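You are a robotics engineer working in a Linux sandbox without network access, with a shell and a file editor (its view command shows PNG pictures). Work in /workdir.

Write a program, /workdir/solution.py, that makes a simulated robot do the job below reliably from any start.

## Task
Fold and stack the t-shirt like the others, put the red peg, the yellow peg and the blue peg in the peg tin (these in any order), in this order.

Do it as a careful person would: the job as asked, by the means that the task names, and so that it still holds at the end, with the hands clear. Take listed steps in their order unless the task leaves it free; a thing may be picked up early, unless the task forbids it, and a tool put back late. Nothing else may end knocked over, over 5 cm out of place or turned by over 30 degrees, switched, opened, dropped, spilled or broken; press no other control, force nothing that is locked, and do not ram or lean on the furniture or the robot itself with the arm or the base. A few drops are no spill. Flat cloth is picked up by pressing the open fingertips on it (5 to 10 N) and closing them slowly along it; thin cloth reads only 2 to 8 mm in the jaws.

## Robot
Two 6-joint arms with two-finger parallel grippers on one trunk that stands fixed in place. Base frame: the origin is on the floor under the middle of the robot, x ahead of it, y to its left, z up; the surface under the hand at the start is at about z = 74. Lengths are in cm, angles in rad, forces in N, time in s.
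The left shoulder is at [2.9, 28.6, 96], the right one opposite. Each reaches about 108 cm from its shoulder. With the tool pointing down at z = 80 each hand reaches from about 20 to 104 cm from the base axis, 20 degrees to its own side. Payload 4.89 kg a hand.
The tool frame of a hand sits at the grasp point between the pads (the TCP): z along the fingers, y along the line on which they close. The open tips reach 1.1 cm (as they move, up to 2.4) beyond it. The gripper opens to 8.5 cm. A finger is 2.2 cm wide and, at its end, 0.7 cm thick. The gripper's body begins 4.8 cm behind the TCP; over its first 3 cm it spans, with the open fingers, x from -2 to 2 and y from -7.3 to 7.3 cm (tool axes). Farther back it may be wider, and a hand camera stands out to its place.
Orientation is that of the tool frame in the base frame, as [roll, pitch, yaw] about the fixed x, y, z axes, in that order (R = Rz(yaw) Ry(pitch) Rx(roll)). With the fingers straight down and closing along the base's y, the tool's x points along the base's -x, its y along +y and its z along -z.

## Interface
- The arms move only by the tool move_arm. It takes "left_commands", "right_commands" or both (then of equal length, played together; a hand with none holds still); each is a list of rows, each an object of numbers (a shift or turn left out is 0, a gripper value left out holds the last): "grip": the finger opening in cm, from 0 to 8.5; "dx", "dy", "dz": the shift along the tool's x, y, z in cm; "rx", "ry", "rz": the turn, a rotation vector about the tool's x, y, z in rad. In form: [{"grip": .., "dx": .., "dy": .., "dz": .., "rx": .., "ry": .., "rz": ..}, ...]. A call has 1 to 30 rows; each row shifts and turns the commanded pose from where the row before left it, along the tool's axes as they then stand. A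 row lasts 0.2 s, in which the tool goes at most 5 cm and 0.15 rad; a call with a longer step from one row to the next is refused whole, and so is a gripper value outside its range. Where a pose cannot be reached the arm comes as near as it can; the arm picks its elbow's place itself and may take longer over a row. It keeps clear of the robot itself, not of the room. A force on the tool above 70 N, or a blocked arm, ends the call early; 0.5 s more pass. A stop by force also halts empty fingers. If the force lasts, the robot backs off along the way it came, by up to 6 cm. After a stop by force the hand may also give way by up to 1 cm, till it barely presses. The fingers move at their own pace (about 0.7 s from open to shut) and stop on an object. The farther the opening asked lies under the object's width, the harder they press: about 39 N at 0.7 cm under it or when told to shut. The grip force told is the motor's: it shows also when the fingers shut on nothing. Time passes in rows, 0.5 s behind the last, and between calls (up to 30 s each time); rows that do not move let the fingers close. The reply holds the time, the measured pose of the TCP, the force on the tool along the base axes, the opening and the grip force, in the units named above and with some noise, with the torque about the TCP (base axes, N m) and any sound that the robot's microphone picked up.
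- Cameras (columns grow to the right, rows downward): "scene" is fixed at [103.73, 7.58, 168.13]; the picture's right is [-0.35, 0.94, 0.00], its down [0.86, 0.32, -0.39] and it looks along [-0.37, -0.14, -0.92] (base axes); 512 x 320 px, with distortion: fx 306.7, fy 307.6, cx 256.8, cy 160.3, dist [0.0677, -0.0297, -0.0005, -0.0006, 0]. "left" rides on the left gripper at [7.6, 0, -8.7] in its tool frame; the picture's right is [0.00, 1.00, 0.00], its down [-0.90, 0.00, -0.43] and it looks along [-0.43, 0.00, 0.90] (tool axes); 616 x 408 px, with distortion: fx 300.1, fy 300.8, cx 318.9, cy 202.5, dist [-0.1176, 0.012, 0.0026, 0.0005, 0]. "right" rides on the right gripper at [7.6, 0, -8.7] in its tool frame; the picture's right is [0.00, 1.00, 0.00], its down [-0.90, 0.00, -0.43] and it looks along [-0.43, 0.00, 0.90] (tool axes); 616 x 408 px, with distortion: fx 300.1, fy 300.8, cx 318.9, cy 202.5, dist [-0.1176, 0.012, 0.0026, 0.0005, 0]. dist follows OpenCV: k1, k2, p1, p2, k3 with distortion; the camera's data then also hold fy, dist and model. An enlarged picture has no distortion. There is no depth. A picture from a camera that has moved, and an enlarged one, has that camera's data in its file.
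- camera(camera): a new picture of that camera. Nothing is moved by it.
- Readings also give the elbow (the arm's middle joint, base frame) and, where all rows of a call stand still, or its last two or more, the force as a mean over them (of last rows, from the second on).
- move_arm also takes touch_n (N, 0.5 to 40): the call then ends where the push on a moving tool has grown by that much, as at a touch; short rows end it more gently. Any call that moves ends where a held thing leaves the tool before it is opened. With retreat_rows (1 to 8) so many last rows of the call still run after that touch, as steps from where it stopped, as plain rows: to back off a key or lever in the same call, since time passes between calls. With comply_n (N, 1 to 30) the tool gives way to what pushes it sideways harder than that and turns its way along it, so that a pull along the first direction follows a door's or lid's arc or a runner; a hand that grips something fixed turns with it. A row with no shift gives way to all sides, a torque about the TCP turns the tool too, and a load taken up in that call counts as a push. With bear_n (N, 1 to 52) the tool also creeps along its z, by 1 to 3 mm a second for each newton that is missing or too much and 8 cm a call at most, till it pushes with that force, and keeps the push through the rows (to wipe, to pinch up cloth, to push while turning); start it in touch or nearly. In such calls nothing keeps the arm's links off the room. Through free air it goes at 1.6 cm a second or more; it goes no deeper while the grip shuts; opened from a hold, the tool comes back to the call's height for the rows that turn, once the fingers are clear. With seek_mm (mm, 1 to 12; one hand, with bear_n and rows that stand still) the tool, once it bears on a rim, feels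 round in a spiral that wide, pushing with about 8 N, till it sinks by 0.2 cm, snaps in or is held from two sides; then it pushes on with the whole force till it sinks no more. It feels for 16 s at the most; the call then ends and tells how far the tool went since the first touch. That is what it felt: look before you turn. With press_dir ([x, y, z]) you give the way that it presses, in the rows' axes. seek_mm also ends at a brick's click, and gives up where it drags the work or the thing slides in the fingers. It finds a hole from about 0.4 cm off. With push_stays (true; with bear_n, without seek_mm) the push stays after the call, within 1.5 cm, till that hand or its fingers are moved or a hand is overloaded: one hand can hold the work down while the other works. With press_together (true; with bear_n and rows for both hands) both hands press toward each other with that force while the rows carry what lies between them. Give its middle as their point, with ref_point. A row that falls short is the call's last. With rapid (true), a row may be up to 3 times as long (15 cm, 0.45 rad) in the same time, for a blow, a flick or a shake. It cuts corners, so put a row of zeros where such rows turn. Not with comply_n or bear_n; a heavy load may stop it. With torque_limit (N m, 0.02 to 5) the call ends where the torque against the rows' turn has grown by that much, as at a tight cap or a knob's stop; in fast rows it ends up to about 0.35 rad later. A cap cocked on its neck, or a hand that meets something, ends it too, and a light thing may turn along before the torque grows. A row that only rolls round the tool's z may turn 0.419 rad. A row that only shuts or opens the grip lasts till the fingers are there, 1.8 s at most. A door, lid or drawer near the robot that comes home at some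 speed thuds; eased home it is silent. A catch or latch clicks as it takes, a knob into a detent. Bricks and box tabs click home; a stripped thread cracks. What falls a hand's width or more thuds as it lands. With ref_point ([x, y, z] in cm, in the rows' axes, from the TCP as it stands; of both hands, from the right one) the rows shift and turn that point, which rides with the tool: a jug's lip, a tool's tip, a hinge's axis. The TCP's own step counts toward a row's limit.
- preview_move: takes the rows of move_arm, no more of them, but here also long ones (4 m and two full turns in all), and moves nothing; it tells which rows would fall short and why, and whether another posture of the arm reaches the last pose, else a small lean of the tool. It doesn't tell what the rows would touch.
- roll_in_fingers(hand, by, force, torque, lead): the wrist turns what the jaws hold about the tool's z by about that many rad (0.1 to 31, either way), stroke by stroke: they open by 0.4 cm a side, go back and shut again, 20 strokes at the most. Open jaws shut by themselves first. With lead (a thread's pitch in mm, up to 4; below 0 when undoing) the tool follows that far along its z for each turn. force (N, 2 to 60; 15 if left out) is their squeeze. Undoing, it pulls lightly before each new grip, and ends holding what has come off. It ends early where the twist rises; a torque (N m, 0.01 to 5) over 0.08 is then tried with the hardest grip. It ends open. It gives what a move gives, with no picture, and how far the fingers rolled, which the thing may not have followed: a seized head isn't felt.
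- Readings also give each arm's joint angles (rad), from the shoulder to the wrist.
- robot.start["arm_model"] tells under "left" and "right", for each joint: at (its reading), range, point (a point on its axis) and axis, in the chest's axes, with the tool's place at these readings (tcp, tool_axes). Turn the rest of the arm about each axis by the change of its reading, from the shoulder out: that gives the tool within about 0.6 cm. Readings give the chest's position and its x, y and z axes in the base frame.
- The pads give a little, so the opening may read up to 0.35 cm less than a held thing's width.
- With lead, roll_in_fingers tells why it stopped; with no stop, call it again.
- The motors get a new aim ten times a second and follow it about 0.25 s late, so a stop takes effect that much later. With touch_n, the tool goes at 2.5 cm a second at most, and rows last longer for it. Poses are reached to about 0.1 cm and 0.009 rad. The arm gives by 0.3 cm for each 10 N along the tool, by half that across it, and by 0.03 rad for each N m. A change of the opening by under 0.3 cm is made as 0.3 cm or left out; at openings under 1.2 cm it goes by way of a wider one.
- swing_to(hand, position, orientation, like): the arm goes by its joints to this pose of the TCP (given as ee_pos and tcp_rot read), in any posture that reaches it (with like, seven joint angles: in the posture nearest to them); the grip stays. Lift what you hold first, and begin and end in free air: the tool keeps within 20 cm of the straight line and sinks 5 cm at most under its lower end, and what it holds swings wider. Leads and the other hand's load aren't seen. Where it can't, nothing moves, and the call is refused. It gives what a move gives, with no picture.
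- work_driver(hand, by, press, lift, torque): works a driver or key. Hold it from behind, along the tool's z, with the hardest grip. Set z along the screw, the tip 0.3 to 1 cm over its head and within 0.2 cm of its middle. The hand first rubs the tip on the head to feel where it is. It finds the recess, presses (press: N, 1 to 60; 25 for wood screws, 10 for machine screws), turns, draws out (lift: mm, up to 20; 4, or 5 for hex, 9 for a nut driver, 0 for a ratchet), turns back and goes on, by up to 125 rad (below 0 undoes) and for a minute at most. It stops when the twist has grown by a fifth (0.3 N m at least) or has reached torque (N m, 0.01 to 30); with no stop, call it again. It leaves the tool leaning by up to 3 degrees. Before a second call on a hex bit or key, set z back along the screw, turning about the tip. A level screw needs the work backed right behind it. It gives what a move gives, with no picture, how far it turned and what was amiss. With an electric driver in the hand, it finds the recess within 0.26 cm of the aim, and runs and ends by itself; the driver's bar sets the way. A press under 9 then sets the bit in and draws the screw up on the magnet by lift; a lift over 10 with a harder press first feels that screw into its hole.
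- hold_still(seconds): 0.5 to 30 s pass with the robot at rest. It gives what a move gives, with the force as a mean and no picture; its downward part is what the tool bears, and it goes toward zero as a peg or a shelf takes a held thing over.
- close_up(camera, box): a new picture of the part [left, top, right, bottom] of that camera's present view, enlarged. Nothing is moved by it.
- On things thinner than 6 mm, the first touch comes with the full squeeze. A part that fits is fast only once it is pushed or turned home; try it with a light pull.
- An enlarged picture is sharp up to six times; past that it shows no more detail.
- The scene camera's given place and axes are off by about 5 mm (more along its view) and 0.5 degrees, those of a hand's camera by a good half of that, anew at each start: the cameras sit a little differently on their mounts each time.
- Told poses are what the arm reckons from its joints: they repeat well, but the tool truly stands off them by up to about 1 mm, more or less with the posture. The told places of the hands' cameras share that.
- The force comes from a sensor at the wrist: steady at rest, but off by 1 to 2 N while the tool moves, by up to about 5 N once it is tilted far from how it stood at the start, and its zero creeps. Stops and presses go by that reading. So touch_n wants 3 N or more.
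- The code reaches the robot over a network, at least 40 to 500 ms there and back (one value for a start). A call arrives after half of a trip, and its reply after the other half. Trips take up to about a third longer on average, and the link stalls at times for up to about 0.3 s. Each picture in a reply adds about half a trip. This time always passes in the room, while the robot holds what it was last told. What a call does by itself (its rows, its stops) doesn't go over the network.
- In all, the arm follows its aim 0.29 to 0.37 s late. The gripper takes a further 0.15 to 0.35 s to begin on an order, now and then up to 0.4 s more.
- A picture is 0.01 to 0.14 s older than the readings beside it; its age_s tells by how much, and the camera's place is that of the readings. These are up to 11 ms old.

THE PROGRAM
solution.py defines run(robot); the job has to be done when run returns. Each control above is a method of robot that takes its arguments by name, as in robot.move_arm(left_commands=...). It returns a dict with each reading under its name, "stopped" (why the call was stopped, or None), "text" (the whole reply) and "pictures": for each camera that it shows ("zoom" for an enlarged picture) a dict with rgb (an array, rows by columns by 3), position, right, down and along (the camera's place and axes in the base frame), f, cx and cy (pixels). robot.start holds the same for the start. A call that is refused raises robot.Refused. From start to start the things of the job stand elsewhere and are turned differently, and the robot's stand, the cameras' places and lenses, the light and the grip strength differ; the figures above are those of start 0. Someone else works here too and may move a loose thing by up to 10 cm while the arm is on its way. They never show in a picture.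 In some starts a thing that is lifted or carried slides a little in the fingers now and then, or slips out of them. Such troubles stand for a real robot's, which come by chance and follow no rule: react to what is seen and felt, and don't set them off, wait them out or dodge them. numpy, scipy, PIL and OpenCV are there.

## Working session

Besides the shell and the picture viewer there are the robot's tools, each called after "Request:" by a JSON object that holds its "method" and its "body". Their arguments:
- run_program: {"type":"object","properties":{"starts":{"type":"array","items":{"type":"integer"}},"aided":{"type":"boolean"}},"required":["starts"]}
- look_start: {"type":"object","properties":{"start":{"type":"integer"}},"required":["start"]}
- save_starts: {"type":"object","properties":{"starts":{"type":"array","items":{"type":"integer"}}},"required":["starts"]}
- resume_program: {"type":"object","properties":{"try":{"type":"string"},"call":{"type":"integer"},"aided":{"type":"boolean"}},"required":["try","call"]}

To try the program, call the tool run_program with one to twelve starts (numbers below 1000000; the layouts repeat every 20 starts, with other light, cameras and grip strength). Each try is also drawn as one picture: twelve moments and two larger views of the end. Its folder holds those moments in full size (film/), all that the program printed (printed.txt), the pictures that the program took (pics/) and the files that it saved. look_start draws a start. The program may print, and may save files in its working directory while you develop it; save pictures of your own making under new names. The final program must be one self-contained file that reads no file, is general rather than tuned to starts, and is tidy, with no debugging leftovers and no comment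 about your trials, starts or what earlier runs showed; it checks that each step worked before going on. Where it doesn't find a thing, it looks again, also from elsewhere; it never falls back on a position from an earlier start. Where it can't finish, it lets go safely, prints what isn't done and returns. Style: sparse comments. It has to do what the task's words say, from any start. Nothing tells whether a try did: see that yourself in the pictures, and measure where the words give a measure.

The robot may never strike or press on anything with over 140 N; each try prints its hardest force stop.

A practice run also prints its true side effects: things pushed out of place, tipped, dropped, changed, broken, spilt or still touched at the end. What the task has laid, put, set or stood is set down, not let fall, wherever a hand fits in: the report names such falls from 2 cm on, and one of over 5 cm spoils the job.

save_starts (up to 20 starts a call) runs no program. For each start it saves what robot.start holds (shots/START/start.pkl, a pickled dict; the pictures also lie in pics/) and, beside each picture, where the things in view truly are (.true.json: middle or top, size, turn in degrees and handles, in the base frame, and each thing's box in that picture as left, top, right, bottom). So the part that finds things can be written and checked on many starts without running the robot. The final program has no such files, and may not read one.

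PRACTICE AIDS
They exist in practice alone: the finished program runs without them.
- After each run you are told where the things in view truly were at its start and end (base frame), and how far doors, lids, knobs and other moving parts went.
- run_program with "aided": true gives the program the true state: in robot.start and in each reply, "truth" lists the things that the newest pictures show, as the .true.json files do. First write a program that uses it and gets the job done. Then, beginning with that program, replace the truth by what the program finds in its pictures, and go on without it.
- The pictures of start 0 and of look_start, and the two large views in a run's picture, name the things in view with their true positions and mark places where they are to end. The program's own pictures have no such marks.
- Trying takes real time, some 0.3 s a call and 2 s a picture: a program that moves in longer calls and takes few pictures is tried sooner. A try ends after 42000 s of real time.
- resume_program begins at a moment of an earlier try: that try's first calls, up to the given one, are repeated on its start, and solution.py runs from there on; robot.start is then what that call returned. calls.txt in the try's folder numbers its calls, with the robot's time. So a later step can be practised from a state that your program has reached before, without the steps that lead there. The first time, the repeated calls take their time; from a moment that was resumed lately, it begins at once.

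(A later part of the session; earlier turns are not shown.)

```bash
cd /workdir; cat src/a_motion.py src/b_vision.py
```

```text
"""Fold the t-shirt, lay it on the pile, then put the three pegs in their tin."""
import itertools
import math

import cv2
import numpy as np
from scipy import ndimage, optimize
from scipy.spatial.transform import Rotation

TABLE = 74.0
HANDS = ("left", "right")
SIDE = {"left": 1, "right": -1}
OTHER = {"left": "right", "right": "left"}
OPEN = 8.5
TIP = 2.4          # shut fingertips beyond the TCP
STIFFNESS = 33.0   # N per cm along the tool
REACH = 80.0       # shoulder to first wrist joint, short of the straight arm


class GiveUp(Exception):
    pass


def unit(v):
    v = np.asarray(v, float)
    return v / max(np.linalg.norm(v), 1e-9)


def heading(a):
    return np.array([math.cos(a), math.sin(a)])


def angle(v):
    return math.atan2(v[1], v[0])


def perp(v):
    return np.array([-v[1], v[0]], float)


def wrap(a):
    return (a + math.pi) % (2 * math.pi) - math.pi


def dist(a, b):
    return float(np.linalg.norm(np.subtract(a, b)))


# A pose is [x, y, z, yaw, lean x, lean y]: the place of the shut fingertips, the turn about the
# vertical (at 0 the jaws close along y) and the way in which the fingers point off the vertical.

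def pose(xy, z, yaw, lean=(0.0, 0.0)):
    return np.array([xy[0], xy[1], z, yaw, lean[0], lean[1]], float)


def raised(p, dz):
    return p + [0, 0, dz, 0, 0, 0]


def shifted(p, xy):
    return p + [*xy, 0, 0, 0, 0]


def tool_frame(p):
    c, s = math.cos(p[3]), math.sin(p[3])
    R = cv2.Rodrigues(np.array([p[5], -p[4], 0.0]))[0] @ np.array([[-c, -s, 0], [-s, c, 0], [0, 0, -1.0]])
    return p[:3] - TIP * R[:, 2], R


def pose_of(tcp, R, near_yaw):
    lean = unit(R[:2, 2]) * math.acos(np.clip(-R[2, 2], -1, 1))
    upright = cv2.Rodrigues(np.array([-lean[1], lean[0], 0.0]))[0] @ R
    yaw = near_yaw + wrap(angle(-upright[:2, 0]) - near_yaw)
    return np.r_[tcp + TIP * R[:, 2], yaw, lean]


def shoulder(hand):
    return np.array([6.0, 42.0 * SIDE[hand], 96.0])


def outward(hand, xy):
    return unit(np.asarray(xy[:2]) - shoulder(hand)[:2])


def reaches(hand, p):
    tcp, R = tool_frame(p)
    w = tcp - 24.2 * R[:, 2] - shoulder(hand)
    r = math.sqrt(max(w[0] ** 2 + w[1] ** 2 - 13.4 ** 2, 1.0))
    a = angle(w) + SIDE[hand] * math.atan2(13.4, r)
    k = np.cross(R[:, 2], [-math.sin(a), math.cos(a), 0])
    if np.linalg.norm(k) < 0.35 or abs(p[3] - a) > 2.7:
        return False
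    k = unit(k)
    return 22 < math.hypot(r - 10 * k[:2] @ heading(a), w[2] - 10 * k[2]) < REACH


def leaning(hand, xy, z, yaw, lean=(0.0, 0.0)):
    """The pose, with its lean given up for one away from the shoulder as far as the reach asks for."""
    for more in np.arange(0, 1.0, 0.025):
        p = pose(xy, z, yaw, np.multiply(lean, max(1 - 4 * more, 0)) + more * outward(hand, xy))
        if reaches(hand, p):
            break
    return p


def level(hand, xy, z, yaw, play=0.0, tilt=0.0):
    """The nearest pose in reach with both fingertips at one height, turned by play at most; or None."""
    options = itertools.product(np.arange(-play, play + 0.01, 0.1), np.arange(-0.8, 0.81, 0.05))
    for turn, lean in sorted(options, key=lambda o: 1.5 * abs(o[0]) + abs(o[1] - tilt)):
        p = pose(xy, z + 1.1 * abs(math.sin(lean)), yaw + turn, lean * heading(yaw + turn))
        if reaches(hand, p) and reaches(hand, raised(p, 8)):
            return p
    return None


def closing(hand, way, turn=0.0):
    """The easier yaw at which the jaws close along way, for a hand that is to turn by turn afterwards."""
    easy = -0.45 * SIDE[hand] - turn / 2
    return easy + wrap(2 * (angle(way) - math.pi / 2 - easy)) / 2


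def backed(p, by):
    return p - np.r_[by * tool_frame(p)[1][:, 2], 0, 0, 0]


def shortfall(gap):
    """How far the fingertips stand back at this opening."""
    return 1.3 * (gap / OPEN) ** 2


def camera_axes(picture):
    return np.array([picture["right"], picture["down"], picture["along"]], float)


class Arms:
    def __init__(self, robot):
        self.robot = robot
        self.reply = robot.start
        self.aim = {h: self.measured(h, 0.0) for h in HANDS}
        self.mounts = {}
        for h in HANDS:
            (tcp, R), picture = self.frame(h), robot.start["pictures"][h]
            self.mounts[h] = R.T @ (picture["position"] - tcp), camera_axes(picture) @ R

    def frame(self, hand):
        return (np.array(self.reply[hand + "_ee_pos"], float),
                Rotation.from_euler("xyz", self.reply[hand + "_tcp_rot"]).as_matrix())

    def measured(self, hand, near_yaw=None):
        return pose_of(*self.frame(hand), self.aim[hand][3] if near_yaw is None else near_yaw)

    def gap(self, hand):
        return self.reply[hand + "_finger_gap"]

    def look(self, hand):
        reply = self.robot.camera(camera=hand)
        note("look", hand, reply=reply)
        picture = reply["pictures"][hand]
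        offset, axes = self.mounts[hand]
        R = camera_axes(picture).T @ axes
        tool = np.array(picture["position"]) - R @ offset, R
        self.aim[hand] = np.r_[pose_of(*tool, 0.0)[:3], self.aim[hand][3:]]
        return View(picture, tool, self.gap(hand))

    def bearing(self, hand, push):
        """Takes the commanded place from the reading of a hand at rest that pushes with this force."""
        self.aim[hand] = np.r_[backed(self.measured(hand), -push / STIFFNESS)[:3], self.aim[hand][3:]]

    def move(self, *legs, **options):
        """Plays legs in turn and tells whether they ran to their end. A leg gives poses by hand, and may
        give a grip (set as it begins), a step (cm a row) and a least number of rows."""
        hands = [h for h in HANDS if any(h in leg for leg in legs)]
        here = {h: self.aim[h] for h in hands}
        track = []
        for leg in legs:
            to = {h: here[h] if leg.get(h) is None else leg[h] for h in hands}
            step = leg.get("step", 4.5)
            turn = 0.13 if step <= 4.5 else 0.36
            n = max(leg.get("rows", 1), *(math.ceil(max(
                (dist(to[h][:3], here[h][:3]) + TIP * dist(to[h][4:], here[h][4:])) / step,
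                (abs(to[h][3] - here[h][3]) + dist(to[h][4:], here[h][4:])) / turn)) for h in hands))
            for i in range(1, n + 1):
                track.append({h: (here[h] + (to[h] - here[h]) * i / n,
                                  leg.get("grip") if i == 1 and h in leg else None) for h in hands})
            here = to
        size = math.ceil(len(track) / math.ceil(len(track) / 30))
        return all(self._play(track[i:i + size], hands, options) for i in range(0, len(track), size))

    def _play(self, track, hands, options):
        args = dict(options)
        for h in hands:
            rows = args[h + "_commands"] = []
            at, R = tool_frame(self.aim[h])
            for p, grip in (t[h] for t in track):
                to, S = tool_frame(p)
                shift, turn = R.T @ (to - at), Rotation.from_matrix(R.T @ S).as_rotvec()
                if np.linalg.norm(shift) > 4.9 or np.linalg.norm(turn) > 0.147:
                    args["rapid"] = True
                rows.append(dict(zip(("dx", "dy", "dz", "rx", "ry", "rz"), map(float, np.r_[shift, turn]))))
                if grip is not None:
                    rows[-1]["grip"] = float(grip)
                at, R = to, S
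        self.reply = self.robot.move_arm(**args)
        note("move", len(track), {h: track[-1][h][0] for h in hands}, reply=self.reply)
        stopped = bool(self.reply["stopped"])
        for h in hands:
            wanted = track[-1][h][0]
            now = self.measured(h, wanted[3] if not stopped else (wanted[3] + self.aim[h][3]) / 2)
            short = dist(now[:2], wanted[:2]) > 0.8 or abs(now[2] - wanted[2]) > 2.2
            self.aim[h] = now if stopped or short else wanted
        return not stopped


# Seeing

SHIRT_OUTLINE = np.array([(0, 0), (0, 15), (22.8, 15), (21.2, 18), (29.2, 24.1), (36.7, 13.9), (40, 6), (41, 5.2),
                          (39.3, 2.5), (39, 0)])   # half of it: up from the hem, out from the middle
TIN = np.array([13.0, 11.0, 4.5])
PEGS = ("red", "yellow", "blue")


class View:
    """A hand camera's picture, scaled so that the table top is white."""

    def __init__(self, picture, tool, gap):
        self.tool, self.gap = tool, gap
        self.at = np.array(picture["position"], float)
        self.axes = camera_axes(picture)
        self.focal = np.array([picture["f"], picture.get("fy", picture["f"])])
        self.centre = np.array([picture["cx"], picture["cy"]])
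        self.lens = np.array(picture.get("dist", np.zeros(5)), float)
        rgb = picture["rgb"].astype(np.float32)
        px = rgb[::4, ::4].reshape(-1, 3)
        pale = px.min(1)
        lo, hi = np.percentile(pale, [80, 95])
        self.rgb = rgb / np.median(px[(pale >= lo) & (pale <= hi)], axis=0)

    def sample(self, points):
        """Colours at an array of places, and where the picture shows them clear of the fingers."""
        ray = (points - self.at).astype(np.float32)
        q = ray @ self.axes.T.astype(np.float32)
        depth = np.maximum(q[..., 2], 1e-2)
        x, y = q[..., 0] / depth, q[..., 1] / depth
        r2 = np.minimum(x * x + y * y, 3.0)
        k1, k2, p1, p2, k3 = self.lens
        g = 1 + r2 * (k1 + r2 * (k2 + r2 * k3))
        u = (x * g + 2 * p1 * x * y + p2 * (r2 + 2 * x * x)) * self.focal[0] + self.centre[0]
        v = (y * g + p1 * (r2 + 2 * y * y) + 2 * p2 * x * y) * self.focal[1] + self.centre[1]
        rows, cols = self.rgb.shape[:2]
        seen = (r2 < 2.4) & (u > 1) & (u < cols - 2) & (v > 1) & (v < rows - 2)
        tcp, R = self.tool
        eye, d = R.T @ (self.at - tcp), ray @ R.astype(np.float32)
        tips = TIP - shortfall(self.gap) + 0.7
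        for plane, end, free in ((1.3, tips, 0.5), (-1.3, tips, 0.5), (2.2, -1.5, 1.3), (2.2, -4.0, 9.0)):
            t = (plane - eye[0]) / np.minimum(d[..., 0], -1e-3)
            seen &= (eye[2] + t * d[..., 2] > end) | (np.abs(eye[1] + t * d[..., 1]) < self.gap / 2 - free)
        return cv2.remap(self.rgb, u.astype(np.float32), v.astype(np.float32), cv2.INTER_LINEAR), seen


class Grid:
    """A raster on the table: rows run along x, columns along y."""

    def __init__(self, centre, half, cell):
        self.cell = cell
        self.origin = np.asarray(centre[:2], float) - half
        shape = np.round(2 * np.broadcast_to(half, 2) / cell).astype(int) + 1
        self.xy = self.origin + cell * np.indices(shape).transpose(1, 2, 0)
        self.samples = {}

    def sample(self, view, z):
        if (view, z) not in self.samples:
            self.samples[view, z] = view.sample(np.dstack([self.xy, np.full(self.xy.shape[:2], z)]))
        return self.samples[view, z]

    def index(self, xy):
        return (np.asarray(xy) - self.origin) / self.cell

    def read(self, field, xy):
        return ndimage.map_coordinates(field, self.index(xy).reshape(-1, 2).T, order=1, mode="nearest")

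    def agreed(self, views, z, test):
        """Cells that pass the test in every view that shows them, and cells that some view shows."""
        shown = np.zeros(self.xy.shape[:2], bool)
        passed = ~shown
        for view in views:
            rgb, seen = self.sample(view, z)
            passed &= test(*rgb.transpose(2, 0, 1)) | ~seen
            shown |= seen
        return passed & shown, shown

    def disc(self, radius):
        n = 2 * max(round(radius / self.cell), 1) + 1
        return cv2.getStructuringElement(cv2.MORPH_ELLIPSE, (n, n))

    def morph(self, mask, how, radius):
        return cv2.morphologyEx(mask.astype(np.uint8), how, self.disc(radius)) > 0

    def blobs(self, mask, least_area):
        count, labels, stats, _ = cv2.connectedComponentsWithStats(mask.astype(np.uint8))
        order = sorted(range(1, count), key=lambda i: -stats[i, 4])
        return [labels == i for i in order if stats[i, 4] * self.cell ** 2 >= least_area]


COLOURS = {
    "green": lambda r, g, b: (g > 1.3 * r + 0.01) & (g > 1.2 * b + 0.01),
    "blue": lambda r, g, b: (b > 1.6 * r + 0.02) & (b > 1.25 * g + 0.02),
    "red": lambda r, g, b: (r > 2.6 * g + 0.03) & (r > 2.4 * b + 0.03),
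    "yellow": lambda r, g, b: (g > 1.9 * b + 0.06) & (r > 0.95 * g) & (r < 1.6 * g),
    "pale": lambda r, g, b: (np.minimum(np.minimum(r, g), b) > 0.45) & (np.abs(r - b) < 0.2 * g),
}


def is_shirt(r, g, b):
    return COLOURS["green"](r, g, b) | ((g > 1.6 * b + 0.04) & (r < 1.3 * g))


class Box:
    """A rectangle on the table with its length along axis."""

    def __init__(self, centre, axis, length, width, top=TABLE):
        self.centre, self.axis = np.array(centre, float), unit(axis)
        self.length, self.width, self.top = length, width, top

    @classmethod
    def around(cls, points):
        centre, size, turn = cv2.minAreaRect(points.astype(np.float32))
        axis = heading(math.radians(turn))
        return cls(centre, axis if size[0] > size[1] else perp(axis), max(size), min(size))

    def local(self, xy):
        return (np.asarray(xy) - self.centre) @ np.array([self.axis, perp(self.axis)]).T

    def at(self, along, across=0.0):
        return self.centre + np.multiply.outer(along, self.axis) + np.multiply.outer(across, perp(self.axis))

    def corners(self):
        return self.at(np.array([1, 1, -1, -1]) * self.length / 2, np.array([1, -1, -1, 1]) * self.width / 2)

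    def distance(self, xy):
        return np.linalg.norm(np.maximum(np.abs(self.local(xy)) - [self.length / 2, self.width / 2], 0), axis=-1)

    def moved(self, centre, axis=None):
        return Box(centre, self.axis if axis is None else axis, self.length, self.width, self.top)


def find_table(grid, views):
    """The x of the near edge and the y of the left one."""
    pale = np.zeros(grid.xy.shape[:2], bool)
    for view in views:
        pale |= grid.agreed([view], TABLE, COLOURS["pale"])[0]
    found = grid.blobs(grid.morph(pale, cv2.MORPH_OPEN, 1.5), 2000)
    if not found:
        return None
    top = found[0]
    near = np.median(np.where(top, grid.xy[..., 0], np.inf).min(0)[top.any(0)])
    rows = top.any(1) & (grid.xy[:, 0, 0] < near + 50)
    return float(near), float(np.percentile(np.where(top, grid.xy[..., 1], -np.inf).max(1)[rows], 75))


def find_peg(grid, views, colour, allowed):
    mask = grid.agreed(views, TABLE + 1.0, COLOURS[colour])[0]
    best = None
    for blob in grid.blobs(grid.morph(mask, cv2.MORPH_CLOSE, 0.4), 3.0):
        points = grid.xy[blob]
        middle = points.mean(0)
        axis = np.linalg.eigh(np.cov(points.T))[1][:, 1]
        local = (points - middle) @ np.array([axis, perp(axis)]).T
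        length, width = np.ptp(local, axis=0)
        if 4.5 < length < 10 and 0.7 < width < 3.8 and allowed(middle):
            peg = Box(middle + axis * (local[:, 0].max() + local[:, 0].min()) / 2, axis, length, 2.1)
            if best is None or abs(length - 8) < abs(best.length - 8):
                best = peg
    return best


def find_tin(grid, views, table):
    """Matches the tin's light rim, with the darker and yellower inside that it bounds."""
    layers = []
    for view in views:
        rgb, seen = grid.sample(view, TABLE + TIN[2])
        r, g, b = np.log(rgb + 0.05).transpose(2, 0, 1)
        behind = grid.xy + (grid.xy - view.at[:2]) * TIN[2] / (view.at[2] - TABLE - TIN[2])
        seen = seen & (table.distance(behind) == 0)
        usable = (seen & (g > -1.6) & (np.abs(r - g) < 0.35) & (np.abs(g - b) < 0.8)).astype(np.float32)
        layers.append((g * usable, np.clip(g - b, 0, 0.25) * usable, usable))
    n = round(10 / grid.cell)
    offsets = (np.indices((2 * n + 1, 2 * n + 1)).transpose(1, 2, 0) - n) * grid.cell
    best = (0.0, None)
    for turn in np.arange(0, math.pi, math.pi / 36):
        local = Box((0, 0), heading(turn), 0, 0).local(offsets)
        q = np.abs(local) - TIN[:2] / 2 + 1.2
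        depth = np.linalg.norm(np.maximum(q, 0), axis=2) + np.minimum(q.max(2), 0) - 1.2
        bands = [np.exp(-((depth + 0.15) / 0.25) ** 2), np.exp(-((depth + 0.9) / 0.35) ** 2),
                 depth < -1, (depth > 1) & (depth < 3)]
        bands = [(band / band.sum()).astype(np.float32) for band in bands]
        total = count = 0
        for light, yellow, usable in layers:
            cover = [cv2.filter2D(usable, -1, band) for band in bands]
            rim, wall, inside, around = (cv2.filter2D(image, -1, band) / np.maximum(c, 0.05)
                                         for image, band, c in zip((light, light, yellow, yellow), bands, cover))
            whole = (cover[0] > 0.8) & (cover[1] > 0.55) & (cover[2] > 0.15) & (cover[3] > 0.3)
            total = total + whole * (rim - wall + inside - around)
            count = count + whole
        score = total / np.maximum(count, 1)
        cell = np.unravel_index(np.argmax(score), score.shape)
        if score[cell] > best[0]:
            best = (score[cell], Box(grid.xy[cell], heading(turn), TIN[0], TIN[1], TABLE + TIN[2]))
    note("tin score", best[0])
    return best[1] if best[0] > 0.12 else None


def is_stacked(r, g, b):
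    return COLOURS["green"](r, g, b) | COLOURS["blue"](r, g, b)


def find_pile(grid, views, top, test=COLOURS["blue"]):
    """The top of the pile, with the axis toward its collar."""
    mask = grid.agreed(views, top, test)[0]
    found = grid.blobs(grid.morph(mask, cv2.MORPH_OPEN, 0.4), 150)
    if not found:
        return None
    points = grid.xy[ndimage.binary_fill_holes(found[0])]
    pile = Box.around(points)
    along = pile.local(points)[:, 0]
    # The shoulders slope, so the collar's end is the emptier one.
    if np.sum(along > pile.length / 2 - 1.5) > np.sum(along < 1.5 - pile.length / 2):
        pile.axis = -pile.axis
    pile.top = top
    return pile


class Cloth:
    """The shirt's outline as it lies."""

    def __init__(self, grid, mask, sun):
        self.grid, self.mask = grid, mask
        self.points = grid.xy[mask]
        self.area = len(self.points) * grid.cell ** 2
        self.centre = self.points.mean(0)
        self.print = grid.xy[sun & mask]
        self.print_area = len(self.print) * grid.cell ** 2
        self.depth = (ndimage.distance_transform_edt(mask) - ndimage.distance_transform_edt(~mask)
                      - (mask - 0.5)) * grid.cell
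        line = max(cv2.findContours(mask.astype(np.uint8), cv2.RETR_EXTERNAL, cv2.CHAIN_APPROX_NONE)[0], key=len)
        line = ndimage.gaussian_filter1d(grid.origin + line[:, 0, ::-1] * grid.cell, 1.0, axis=0, mode="wrap")
        run = np.r_[0, np.cumsum(np.linalg.norm(np.diff(line, axis=0), axis=1))]
        self.edge = np.stack([np.interp(np.arange(0, run[-1], 0.25), run, c) for c in line.T], 1)

    @classmethod
    def find(cls, grid, views, z=TABLE + 0.4):
        green, shown = grid.agreed(views, z, COLOURS["green"])
        found = grid.blobs(grid.morph(green, cv2.MORPH_CLOSE, 0.5), 80)
        if not found:
            return None
        hull = np.zeros(green.shape, np.uint8)
        cv2.fillConvexPoly(hull, cv2.convexHull(np.argwhere(found[0])[:, ::-1].astype(np.int32)), 1)
        mask = found[0] | (grid.agreed(views, z, is_shirt)[0] & (hull > 0))
        mask = ndimage.binary_fill_holes(grid.morph(mask, cv2.MORPH_CLOSE, 0.4))
        cloth = cls(grid, grid.blobs(grid.morph(mask, cv2.MORPH_OPEN, 0.25), 1)[0],
                    grid.agreed(views, z, COLOURS["yellow"])[0])
        cloth.unseen = grid.xy[grid.morph(cloth.mask, cv2.MORPH_DILATE, 0.75) & ~shown]
        return cloth

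    def inside(self, xy):
        """How deep places lie inside the outline; below 0 outside it."""
        return self.grid.read(self.depth, xy)

    def tip(self, score):
        """The place on the outline that scores best, and the way it points."""
        end = self.edge[score > score.max() - 0.25]
        end = end[np.linalg.norm(end - self.edge[np.argmax(score)], axis=1) < 3].mean(0)
        near = self.points[np.linalg.norm(self.points - end, axis=1) < 4]
        return end, unit(end - near.mean(0))

    def farthest(self, xy):
        return self.tip(np.linalg.norm(self.edge - xy, axis=1))

    def extreme(self, way, near=None, within=5.0):
        score = self.edge @ unit(way)
        if near is not None:
            score = score - 5 * np.maximum(np.linalg.norm(self.edge - near, axis=1) - within, 0)
        return self.tip(score)

    def box(self, way):
        """The least rectangle around it, with the axis that lies nearest to way."""
        box = Box.around(self.points)
        turn = wrap(4 * (angle(box.axis) - angle(way))) / 4
        box = box.moved(box.centre, heading(angle(way) + turn))
        box.length, box.width = np.ptp(box.local(self.points), axis=0)
        return box

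    def bulge(self, box):
        """How far anything sticks out of the sides or the foot of a folded shirt."""
        local = box.local(self.points)
        worst = 0.0
        for out, along, size in ((local[:, 1], 0, box.length), (-local[:, 1], 0, box.length), (-local[:, 0], 1, box.width)):
            edge = [out[np.abs(local[:, along] - t) < 0.5].max(initial=0) for t in np.linspace(-0.35, 0.35, 12) * size]
            worst = max(worst, out.max() - np.median(edge))
        return worst

    def corners(self, span=3.5, widest=2.3):
        """Indices and angles of the outline's convex corners."""
        k = round(span / 0.25)
        a, b = np.roll(self.edge, k, 0) - self.edge, np.roll(self.edge, -k, 0) - self.edge
        opening = np.arccos(np.clip((a * b).sum(1) / np.linalg.norm(a, axis=1) / np.linalg.norm(b, axis=1), -1, 1))
        opening[self.inside(self.edge + (a + b) / 3) < 0] = math.pi
        sharpest = opening <= ndimage.minimum_filter1d(opening, 2 * k + 1, mode="wrap")
        return [(i, opening[i]) for i in np.flatnonzero(sharpest & (opening < widest))]

    def hem(self):
        """The hem's corners and the way up the body: a straight edge of its length between two square corners."""
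        best, n = (1.8, None), len(self.edge)
        for (i, _), (j, _) in itertools.permutations(self.corners(), 2):
            a, b = self.edge[i], self.edge[j]
            width = dist(a, b)
            if not 24.5 < width < 32.5 or (j - i) % n * 0.25 > width + 6:
                continue
            along = unit(b - a)
            up = perp(along) * np.sign(perp(along) @ (self.centre - a))
            bow = np.abs((self.edge[np.arange(i, i + (j - i) % n) % n] - a) @ up).max()
            sides = [self.edge[(i - np.arange(12, 52, 4)) % n] - a, self.edge[(j + np.arange(12, 52, 4)) % n] - b]
            skew = max(np.abs(np.arctan2(s @ along, s @ up)).mean() for s in sides)
            cost = bow / 2.5 + skew / 0.4 + abs(width - 29.3) / 5
            if cost < 3: note("hem candidate", a, b, round(width, 1), round(bow, 1), round(skew, 2), round(cost, 2))
            if cost < best[0]:
                best = (cost, (a, b, up))
        return best[1]

    def fit_shirt(self, hem):
        """The frame of the spread shirt (origin in the hem's middle, axis up the body) and what is amiss."""
        a, b, up = hem
        half = np.concatenate([np.linspace(p, q, max(round(dist(p, q)), 1), endpoint=False)
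                               for p, q in zip(SHIRT_OUTLINE, SHIRT_OUTLINE[1:])])
        body = half[(half[:, 0] < 18) | (half[:, 1] < 12)]
        body = np.vstack([body, body * [1, -1]])

        def frame(v):
            return Box(v[:2], heading(v[2] / 20), 0, 0)

        def misfit(v):
            return self.inside(frame(v).at(*body.T))

        start = np.r_[(a + b) / 2, 20 * angle(up)]
        v = optimize.least_squares(misfit, start, loss="soft_l1", f_scale=0.5, diff_step=None, x_scale=1.0).x
        shirt = frame(v)
        local = shirt.local(self.points)
        sleeves = [np.sum((local[:, 0] > 15) & (s * local[:, 1] > 15.5)) * self.grid.cell ** 2 for s in (1, -1)]
        return shirt, float(np.percentile(np.abs(misfit(v)), 92)), min(sleeves)
```

```bash
cd /workdir; cat src/c_job.py
```

```text
# The job

STATIONS = ((46, -10), (68, -10), (57, 6), (57, -26), (78, -2), (38, -18))
PEG_OPENING = 3.8
ROUNDING = 0.55    # of a folded shirt's edge, beyond what its top shows


class Workplace:
    """The table and the rigid things on it."""

    def __init__(self, robot):
        self.arms = Arms(robot)
        self.views = []
        self.table = self.site = self.pile = self.heap = self.tin = self.tin_home = self.pile_home = None
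        self.pegs = {}

    def rest(self, hand):
        return pose((48, 45 if hand == "left" else -56), 112, 0.0)

    def travel(self, poses, grip=OPEN, then=()):
        """Takes hands to their poses by way of free air, and any other hand aside."""
        aim = self.arms.aim
        to = {h: poses[h] if h in poses else self.rest(h) for h in HANDS}
        legs = [{**to, "grip": grip, "step": 11}]
        low = [h for h in HANDS if aim[h][2] < TABLE + 10 and dist(aim[h][:2], to[h][:2]) > 4]
        if low:
            legs.insert(0, {**{h: raised(aim[h], TABLE + 12 - aim[h][2]) for h in low}, "step": 8})
        return self.arms.move(*legs, *then)

    def search(self, what, finder, fresh=True):
        """Runs finder on views of the whole table, from more and more places."""
        found = None if fresh or not self.views else finder(self.views)
        views = []
        for x, y in STATIONS:
            if found is not None:
                break
            self.travel({h: leaning(h, (x, y + 32 * SIDE[h]), 130, 0.0) for h in HANDS})
            views += [self.arms.look(h) for h in HANDS]
            if len(views) >= 4:
                self.views = views[-4:]
                found = finder(self.views)
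        if found is None:
            raise GiveUp(f"{what} cannot be found")
        return found

    def peer(self, hand, xy, distance):
        yaw = angle(outward(hand, xy))
        for lean in np.arange(0, 1.0, 0.05):
            p = backed(pose(xy, TABLE, yaw, lean * outward(hand, xy)), distance)
            if reaches(hand, p):
                break
        self.travel({hand: p}, then=[{hand: p}])
        return self.arms.look(hand)

    def whole(self, cell=0.25):
        return Grid(self.table.centre, np.array([self.table.length, self.table.width]) / 2, cell)

    def on_table(self, xy):
        return self.table.distance(xy) == 0

    def peg_in(self, grid, views, colour):
        def allowed(xy):
            return self.on_table(xy) and self.pile.distance(xy) > 2.5

        for some in [views] + [[v] for v in views if len(views) > 1]:
            peg = find_peg(grid, some, colour, allowed)
            if peg:
                return peg
        return None

    def tin_in(self, grid, views):
        return find_tin(grid, views, Box(self.table.centre, self.table.axis, 77, 117))

    def survey(self):
        near, left = self.search("the table", lambda v: find_table(Grid((65, -10), np.array([45, 85]), 0.5), v))
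        self.near = near
        self.table = Box((near + 40, left - 60), (1, 0), 80, 120)
        self.pile = self.search("the pile", lambda v: find_pile(self.whole(), v, TABLE + 4), False)
        shirt = self.search("the t-shirt", lambda v: Cloth.find(self.whole(), v, TABLE + 1.5), False)
        self.heap = Box.around(shirt.points)
        self.heap.top = TABLE + 9
        self.tin = self.search("the tin", lambda v: self.tin_in(self.whole(), v), False)
        for colour in PEGS:
            self.pegs[colour] = self.search(f"the {colour} peg", lambda v: self.peg_in(self.whole(), v, colour), False)
        self.feel_pile()
        self.size = np.array([self.pile.length, self.pile.width]) + 2 * ROUNDING
        self.middle = max(0.0, self.pile.corners()[:, 1].max() + 27)
        self.far = min(near + 43, 90.0)
        self.site = [Box((self.far - 28, self.middle), (1, 0), 50, 54), Box((self.far - 21, self.middle), (1, 0), 50, 38)]
        shift = self.pile.local(self.dock(Box((self.far - 21, self.middle), (1, 0), 46, 26)).centre)
        self.site.append(Box(self.pile.at(*(shift / 2 + (-2, 2))), self.pile.axis, *(np.abs(shift) + self.size + 7)))
        note("dock shift", shift)
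        note("survey", near, left, self.middle, self.pile, self.tin, self.heap.centre, self.pegs)

    def see_pile(self):
        def finder(grid, views):
            return find_pile(grid, views, self.pile.top - 0.8)

        top = self.pile.top
        self.pile = self.pinpoint("the pile", "right", self.pile, finder, 32)
        self.pile.top = top

    def feel_pile(self):
        """Takes the pile's height from a light touch."""
        for _ in range(3):
            self.see_pile()
            p = leaning("right", self.pile.at(-4.0), TABLE + 1, 0.0)
            self.travel({"right": raised(p, 14)}, 0.0, [{"right": raised(p, 8)}])
            touched = not self.arms.move({"right": p, "step": 0.3}, touch_n=4)
            top = self.arms.measured("right")[2]
            self.arms.move({"right": raised(p, 14)})
            note("pile top", top, touched)
            if touched and top < TABLE + 8:
                self.pile.top = top
                return
        raise GiveUp("the pile's top cannot be felt")

    def dock(self, cloth):
        """The nearest place beside the cloth at which both hands can work over the pile."""
        pile = self.pile_home or self.pile
        best = (np.inf, None)
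        for back, across in itertools.product(np.arange(0, 48, 3.0), repeat=2):
            dock = Box(pile.at(-back, across), pile.axis, 24, 20)
            rim = np.linspace(dock.corners(), np.roll(dock.corners(), 1, 0), 5).reshape(-1, 2)
            cost = back + across + 6 * (back * across > 0) + 3 * max(66 - dock.centre[0], 0)
            if cost < best[0] and self.table.distance(rim).max() == 0 and cloth.distance(rim).min() > 3.5:
                poses = {h: leaning(h, dock.at(14.5, 7.5 * SIDE[h]), pile.top + 25, angle(pile.axis) - SIDE[h] * math.pi / 2)
                         for h in HANDS}
                cost += 80 * max(0.25, *(np.linalg.norm(p[4:]) for p in poses.values()))
                if cost < best[0] and all(reaches(h, p) for h, p in poses.items()):
                    best = (cost, pile.moved(dock.centre))
        if best[1] is None:
            raise GiveUp("the pile cannot be brought within reach of both hands")
        return best[1]

    def dock_pile(self, cloth):
        self.see_pile()
        self.pile_home = self.pile_home or self.pile
        self.draw_pile(self.dock(cloth))

    def draw_pile(self, goal):
        """Slides the bare pile along under two fingertips."""
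        note("draw to", goal)
        for _ in range(3):
            shift = goal.centre - self.pile.centre
            if np.linalg.norm(shift) < 2.5:
                return
            farther = max(self.pile.centre, goal.centre, key=lambda xy: dist(xy, shoulder("right")[:2]))
            p = level("right", farther, self.pile.top + 0.5 - shortfall(8), closing("right", perp(self.pile.axis)), 0.6)
            if p is None:
                break
            p = shifted(p, self.pile.centre - farther)
            self.travel({"right": raised(p, 6)}, 8.0, [{"right": p, "step": 3}])
            self.arms.move({"right": p, "rows": 4}, {"right": shifted(p, shift + 0.5 * unit(shift)), "step": 1.8}, bear_n=9)
            self.arms.bearing("right", 9)
            self.arms.move({"right": raised(self.arms.aim["right"], 8), "grip": OPEN})
            self.pile = self.pile.moved(goal.centre)
            self.see_pile()
        raise GiveUp("the pile cannot be moved")

    def push_pile(self, way, depth, shift):
        """Pushes the lowest shirt by the side that lies depth before the pile's middle; tells whether it could."""
        yaw = closing("right", perp(way))
        start = self.pile.centre - (self.size @ np.abs(self.pile.local(self.pile.centre + way)) / 2 + 4) * way
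        p = level("right", start, TABLE + 0.3 - shortfall(OPEN), yaw, tilt=0.2 * way @ heading(yaw))
        if p is None:
            return False
        touch = shifted(p, self.pile.centre - (depth + 0.9) * way - start)
        end, clear = shifted(touch, shift), shifted(touch, shift - 3 * way)
        if not reaches("right", end):
            return False
        self.travel({"right": raised(p, 12)})
        if self.lower("right", p, 5) > 0.7:
            return False
        self.arms.move({"right": touch, "step": 1.0}, {"right": end, "step": 1.5}, {"right": end},
                       {"right": clear}, {"right": raised(clear, 12)})
        self.pile = self.pile.moved(self.pile.centre + shift)
        view = self.peer("right", self.pile.centre, 34)
        stack = find_pile(Grid(self.pile.centre, 28, 0.25), [view], self.pile.top, is_stacked)
        note("pushed", self.pile, stack)
        if stack and stack.length < self.size[0] + 4 and stack.width < self.size[1] + 4:
            self.pile = self.pile.moved(stack.centre)
        return True

    def return_pile(self):
        """Pushes the pile back by its sides, learning where the fingers meet them."""
        home = self.pile_home
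        if home is None:
            return
        depths = {side: self.size @ np.abs(side) / 2 for side in ((1, 0), (-1, 0), (0, 1), (0, -1))}
        for _ in range(8):
            along, across = -home.local(self.pile.centre)
            part = along if along < 15 else along - 7
            if abs(across) > max(0.2 * along, 0.9) and (0, np.sign(across)) in depths:
                side, shift = (0, np.sign(across)), (0, across)
            elif not -2.5 < along < 0.7 and (np.sign(along), 0) in depths:
                side, shift = (np.sign(along), 0), (part, np.clip(across, -0.3 * abs(part), 0.3 * abs(part)))
            else:
                break
            way, shift = home.at(*side) - home.centre, home.at(*shift) - home.centre
            goal = self.pile.centre + shift
            if self.push_pile(way, depths[side], shift):
                depths[side] -= np.clip((goal - self.pile.centre) @ way, -1.5, 1.5)
            else:
                del depths[side]
        if dist(self.pile.centre, home.centre) > 4:
            raise GiveUp("the pile is not back in its place")

    def pinpoint(self, what, hand, thing, finder, distance=24):
        """Looks at a thing from close by, following it if it has been moved."""
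        for _ in range(4):
            view = self.peer(hand, thing.centre, distance)
            found = finder(Grid(thing.centre, 0.8 * distance, 0.2), [view])
            if found and dist(found.centre, thing.centre) < 3:
                note("pinpoint", what, found)
                return found
            thing = found or self.search(what, lambda v: finder(self.whole(), v))
        raise GiveUp(f"{what} cannot be made out")

    def pinpoint_tin(self, hand):
        self.tin = self.pinpoint("the tin", hand, self.tin, self.tin_in)

    def pinpoint_peg(self, hand, colour):
        self.pegs[colour] = self.pinpoint(f"the {colour} peg", hand, self.pegs[colour],
                                          lambda grid, views: self.peg_in(grid, views, colour))

    def handiest(self, *places):
        return min(HANDS, key=lambda h: max(dist(xy, shoulder(h)[:2]) for xy in places))

    def lower(self, hand, p, height=3.0):
        """Feels its way down to a pose and tells by how much it fell short."""
        self.arms.move({hand: raised(p, height)})
        self.arms.move({hand: p, "step": 0.5}, touch_n=8)
        return self.arms.measured(hand)[2] - p[2]

    def take(self, hand, p, opening, height):
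        self.travel({hand: raised(p, 13)}, opening)
        if self.lower(hand, p, height) > 0.7:
            self.arms.move({hand: raised(p, 13)})
            return False
        self.arms.move({hand: self.arms.aim[hand], "grip": 0.0})
        return True

    def let_go(self, hand, opening):
        p = self.arms.aim[hand]
        self.arms.move({hand: p, "grip": opening}, {hand: backed(p, 5), "step": 2.5}, {hand: raised(backed(p, 5), 8)})

    def obstacles(self):
        return [self.pile] + [self.heap] * bool(self.heap)

    def room(self, thing, others, margin):
        """Places on the table for a thing, and how much room it has at each."""
        places = Grid(self.table.centre, np.array([self.table.length, self.table.width]) / 2, 1.0).xy.reshape(-1, 2)
        rim = np.vstack([thing.corners(), (thing.corners() + np.roll(thing.corners(), 1, 0)) / 2]) - thing.centre
        points = places[:, None] + rim
        room = (np.array([self.table.length, self.table.width]) / 2 - np.abs(self.table.local(points))).min((1, 2)) - 1
        for box in self.site:
            room = np.minimum(room, box.distance(points).min(1))
        for box in others + self.obstacles():
            room = np.minimum(room, box.distance(points).min(1) - margin)
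        return places, room

    def in_site(self, thing):
        return min(box.distance(np.vstack([thing.corners(), thing.centre])).min() for box in self.site) < 0.01

    def tin_grip(self, hand, goal):
        """The poses that hold the tin by a wall where it stands and at goal."""
        tin, best = self.tin, (np.inf, None)
        turn = wrap(2 * (angle(goal.axis) - angle(tin.axis))) / 2
        goal = goal.moved(goal.centre, heading(angle(tin.axis) + turn))
        for side in ((1, 0), (-1, 0), (0, 1), (0, -1)):
            spot = np.array(side) * (TIN[:2] / 2 - 0.2)
            yaw = closing(hand, tin.at(*spot) - tin.centre, turn)
            for lean in sorted(np.arange(-0.7, 0.71, 0.1), key=abs):
                poses = [pose(box.at(*spot), TABLE + 2.2, y, lean * heading(y)) for box, y in ((tin, yaw), (goal, yaw + turn))]
                if abs(lean) < best[0] and all(reaches(hand, raised(p, dz)) for p in poses for dz in (0, 13)):
                    best = (abs(lean), poses)
        return best[1]

    def move_tin(self, goal):
        hand = self.handiest(self.tin.centre, goal.centre)
        for _ in range(4):
            self.pinpoint_tin(hand)
            if dist(self.tin.centre, goal.centre) < 1.5 and abs(self.tin.axis @ goal.axis) > 0.97:
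                return
            poses = self.tin_grip(hand, goal)
            if poses is None:
                break
            if self.take(hand, poses[0], 3.2, 4.0):
                self.tin_home = self.tin_home or self.tin
                self.arms.move(*({hand: raised(p, 4), "step": 3} for p in poses))
                self.lower(hand, poses[1], 1.5)
                self.let_go(hand, 3.2)
                self.tin = goal
        raise GiveUp("the tin cannot be moved")

    def park_tin(self):
        hand = self.handiest(self.tin.centre)
        places, room = self.room(self.tin, [p for p in self.pegs.values()], 2.0)
        strain = np.maximum(np.linalg.norm(places - shoulder(hand)[:2], axis=1) - 96, 0)
        cost = np.linalg.norm(places - self.tin.centre, axis=1) + 2 * strain - 6 * np.minimum(room, 2)
        for i in np.argsort(np.where(room > 0.5, cost, np.inf))[:min(np.sum(room > 0.5), 60)]:
            if self.tin_grip(hand, self.tin.moved(places[i])):
                note("park tin", places[i], room[i])
                return self.move_tin(self.tin.moved(places[i]))
        raise GiveUp("there is no room for the tin")

    def carry_peg(self, hand, colour, goal, opening):
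        """Sets a peg down at goal and tells whether it arrived in the fingers."""
        self.pinpoint_peg(hand, colour)
        peg = self.pegs[colour]
        start = level(hand, peg.centre, TABLE + 0.3, closing(hand, perp(peg.axis)), 0.2)
        end = level(hand, goal.centre, goal.top + 0.3, closing(hand, perp(goal.axis)), 0.3)
        if start is None or end is None:
            raise GiveUp(f"the {colour} peg is out of reach")
        if not self.take(hand, start, PEG_OPENING, 3.0):
            return False
        way = np.linspace(start, end, max(math.ceil(dist(start[:2], end[:2]) / 4), 2))
        below = [np.where(box.distance(way[:, :2]) < 9, box.top, TABLE + 1.6) for box in self.obstacles() + [self.tin]]
        way[:, 2] += np.max(below, axis=0) + 0.8 - TABLE
        held = 0.9 < self.arms.gap(hand) < 3.0 and self.arms.move(*({hand: p} for p in way))
        if held:
            self.lower(hand, end, way[-1, 2] - end[2])
            self.pegs[colour] = goal
        self.let_go(hand, opening if held else PEG_OPENING)
        return held

    def park_peg(self, colour):
        for _ in range(4):
            peg = self.pegs[colour]
            others = [p for c, p in self.pegs.items() if c != colour] + [self.tin] + [self.tin_home] * bool(self.tin_home)
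            places, room = self.room(peg.moved(peg.centre, (1, 0)), others, 2.5)
            costs = {}
            for h in HANDS:
                far = np.maximum(np.linalg.norm(places - shoulder(h)[:2], axis=1), dist(peg.centre, shoulder(h)[:2]))
                strain = np.maximum(far - 90, 0) + 8 * (h != self.handiest(self.tin.centre))
                costs[h] = 0.05 * np.linalg.norm(places - peg.centre, axis=1) + 0.5 * strain - np.minimum(room, 4)
                costs[h][room < 0.5] = np.inf
            hand = min(HANDS, key=lambda h: costs[h].min())
            i = np.argmin(costs[hand])
            note("park peg", colour, hand, places[i], room[i])
            if np.isinf(costs[hand][i]):
                break
            if self.carry_peg(hand, colour, peg.moved(places[i], (1, 0)), PEG_OPENING):
                return
        raise GiveUp(f"the {colour} peg cannot be put aside")

    def clear_site(self):
        for _ in range(3):
            if self.in_site(self.tin):
                self.park_tin()
            strays = [colour for colour in PEGS if self.in_site(self.pegs[colour])]
            for colour in strays:
                self.park_peg(colour)
            if not strays:
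                return
            for i, colour in enumerate(PEGS):
                self.pegs[colour] = self.search(f"the {colour} peg", lambda v: self.peg_in(self.whole(), v, colour), i == 0)

    def pegs_inside(self, hand):
        """Looks into the tin; gives the places of the pegs that lie in it."""
        self.pinpoint_tin(hand)
        view, grid = self.arms.look(hand), Grid(self.tin.centre, 9, 0.15)
        inner = Box(self.tin.centre, self.tin.axis, TIN[0] - 0.5, TIN[1] - 0.5).distance(grid.xy) == 0
        masks = {colour: grid.agreed([view], TABLE + 1.6, COLOURS[colour])[0] & inner for colour in PEGS}
        return {colour: grid.xy[m] for colour, m in masks.items() if m.sum() * grid.cell ** 2 > 3}

    def fill_tin(self):
        self.pile.top += 4    # the shirt on it
        if self.tin_home:
            self.move_tin(self.tin_home)
        for _ in range(9):
            inside = self.pegs_inside(self.handiest(self.tin.centre))
            note("inside", {c: p.mean(0) for c, p in inside.items()})
            todo = [colour for colour in PEGS if colour not in inside]
            if not todo:
                return
            colour = todo[0]
            hand = self.handiest(self.tin.centre, self.pegs[colour].centre)
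            if max(dist(thing.centre, shoulder(hand)[:2]) for thing in (self.tin, self.pegs[colour])) > 101:
                halfway = self.pegs[colour].moved((self.near + 12, self.middle), (1, 0))
                self.carry_peg(self.handiest(self.pegs[colour].centre), colour, halfway, PEG_OPENING)
                continue
            taken = np.concatenate([self.tin.local(p)[:, 0] for p in inside.values()] + [[99.0]])
            slot = max((-3.1, 3.1, 0.0), key=lambda s: min(np.abs(taken - s).min(), 3.0))
            self.carry_peg(hand, colour, Box(self.tin.at(slot), perp(self.tin.axis), 8, 2.1, TABLE + 0.4), 2.8)
        raise GiveUp("not all pegs are in the tin")
```

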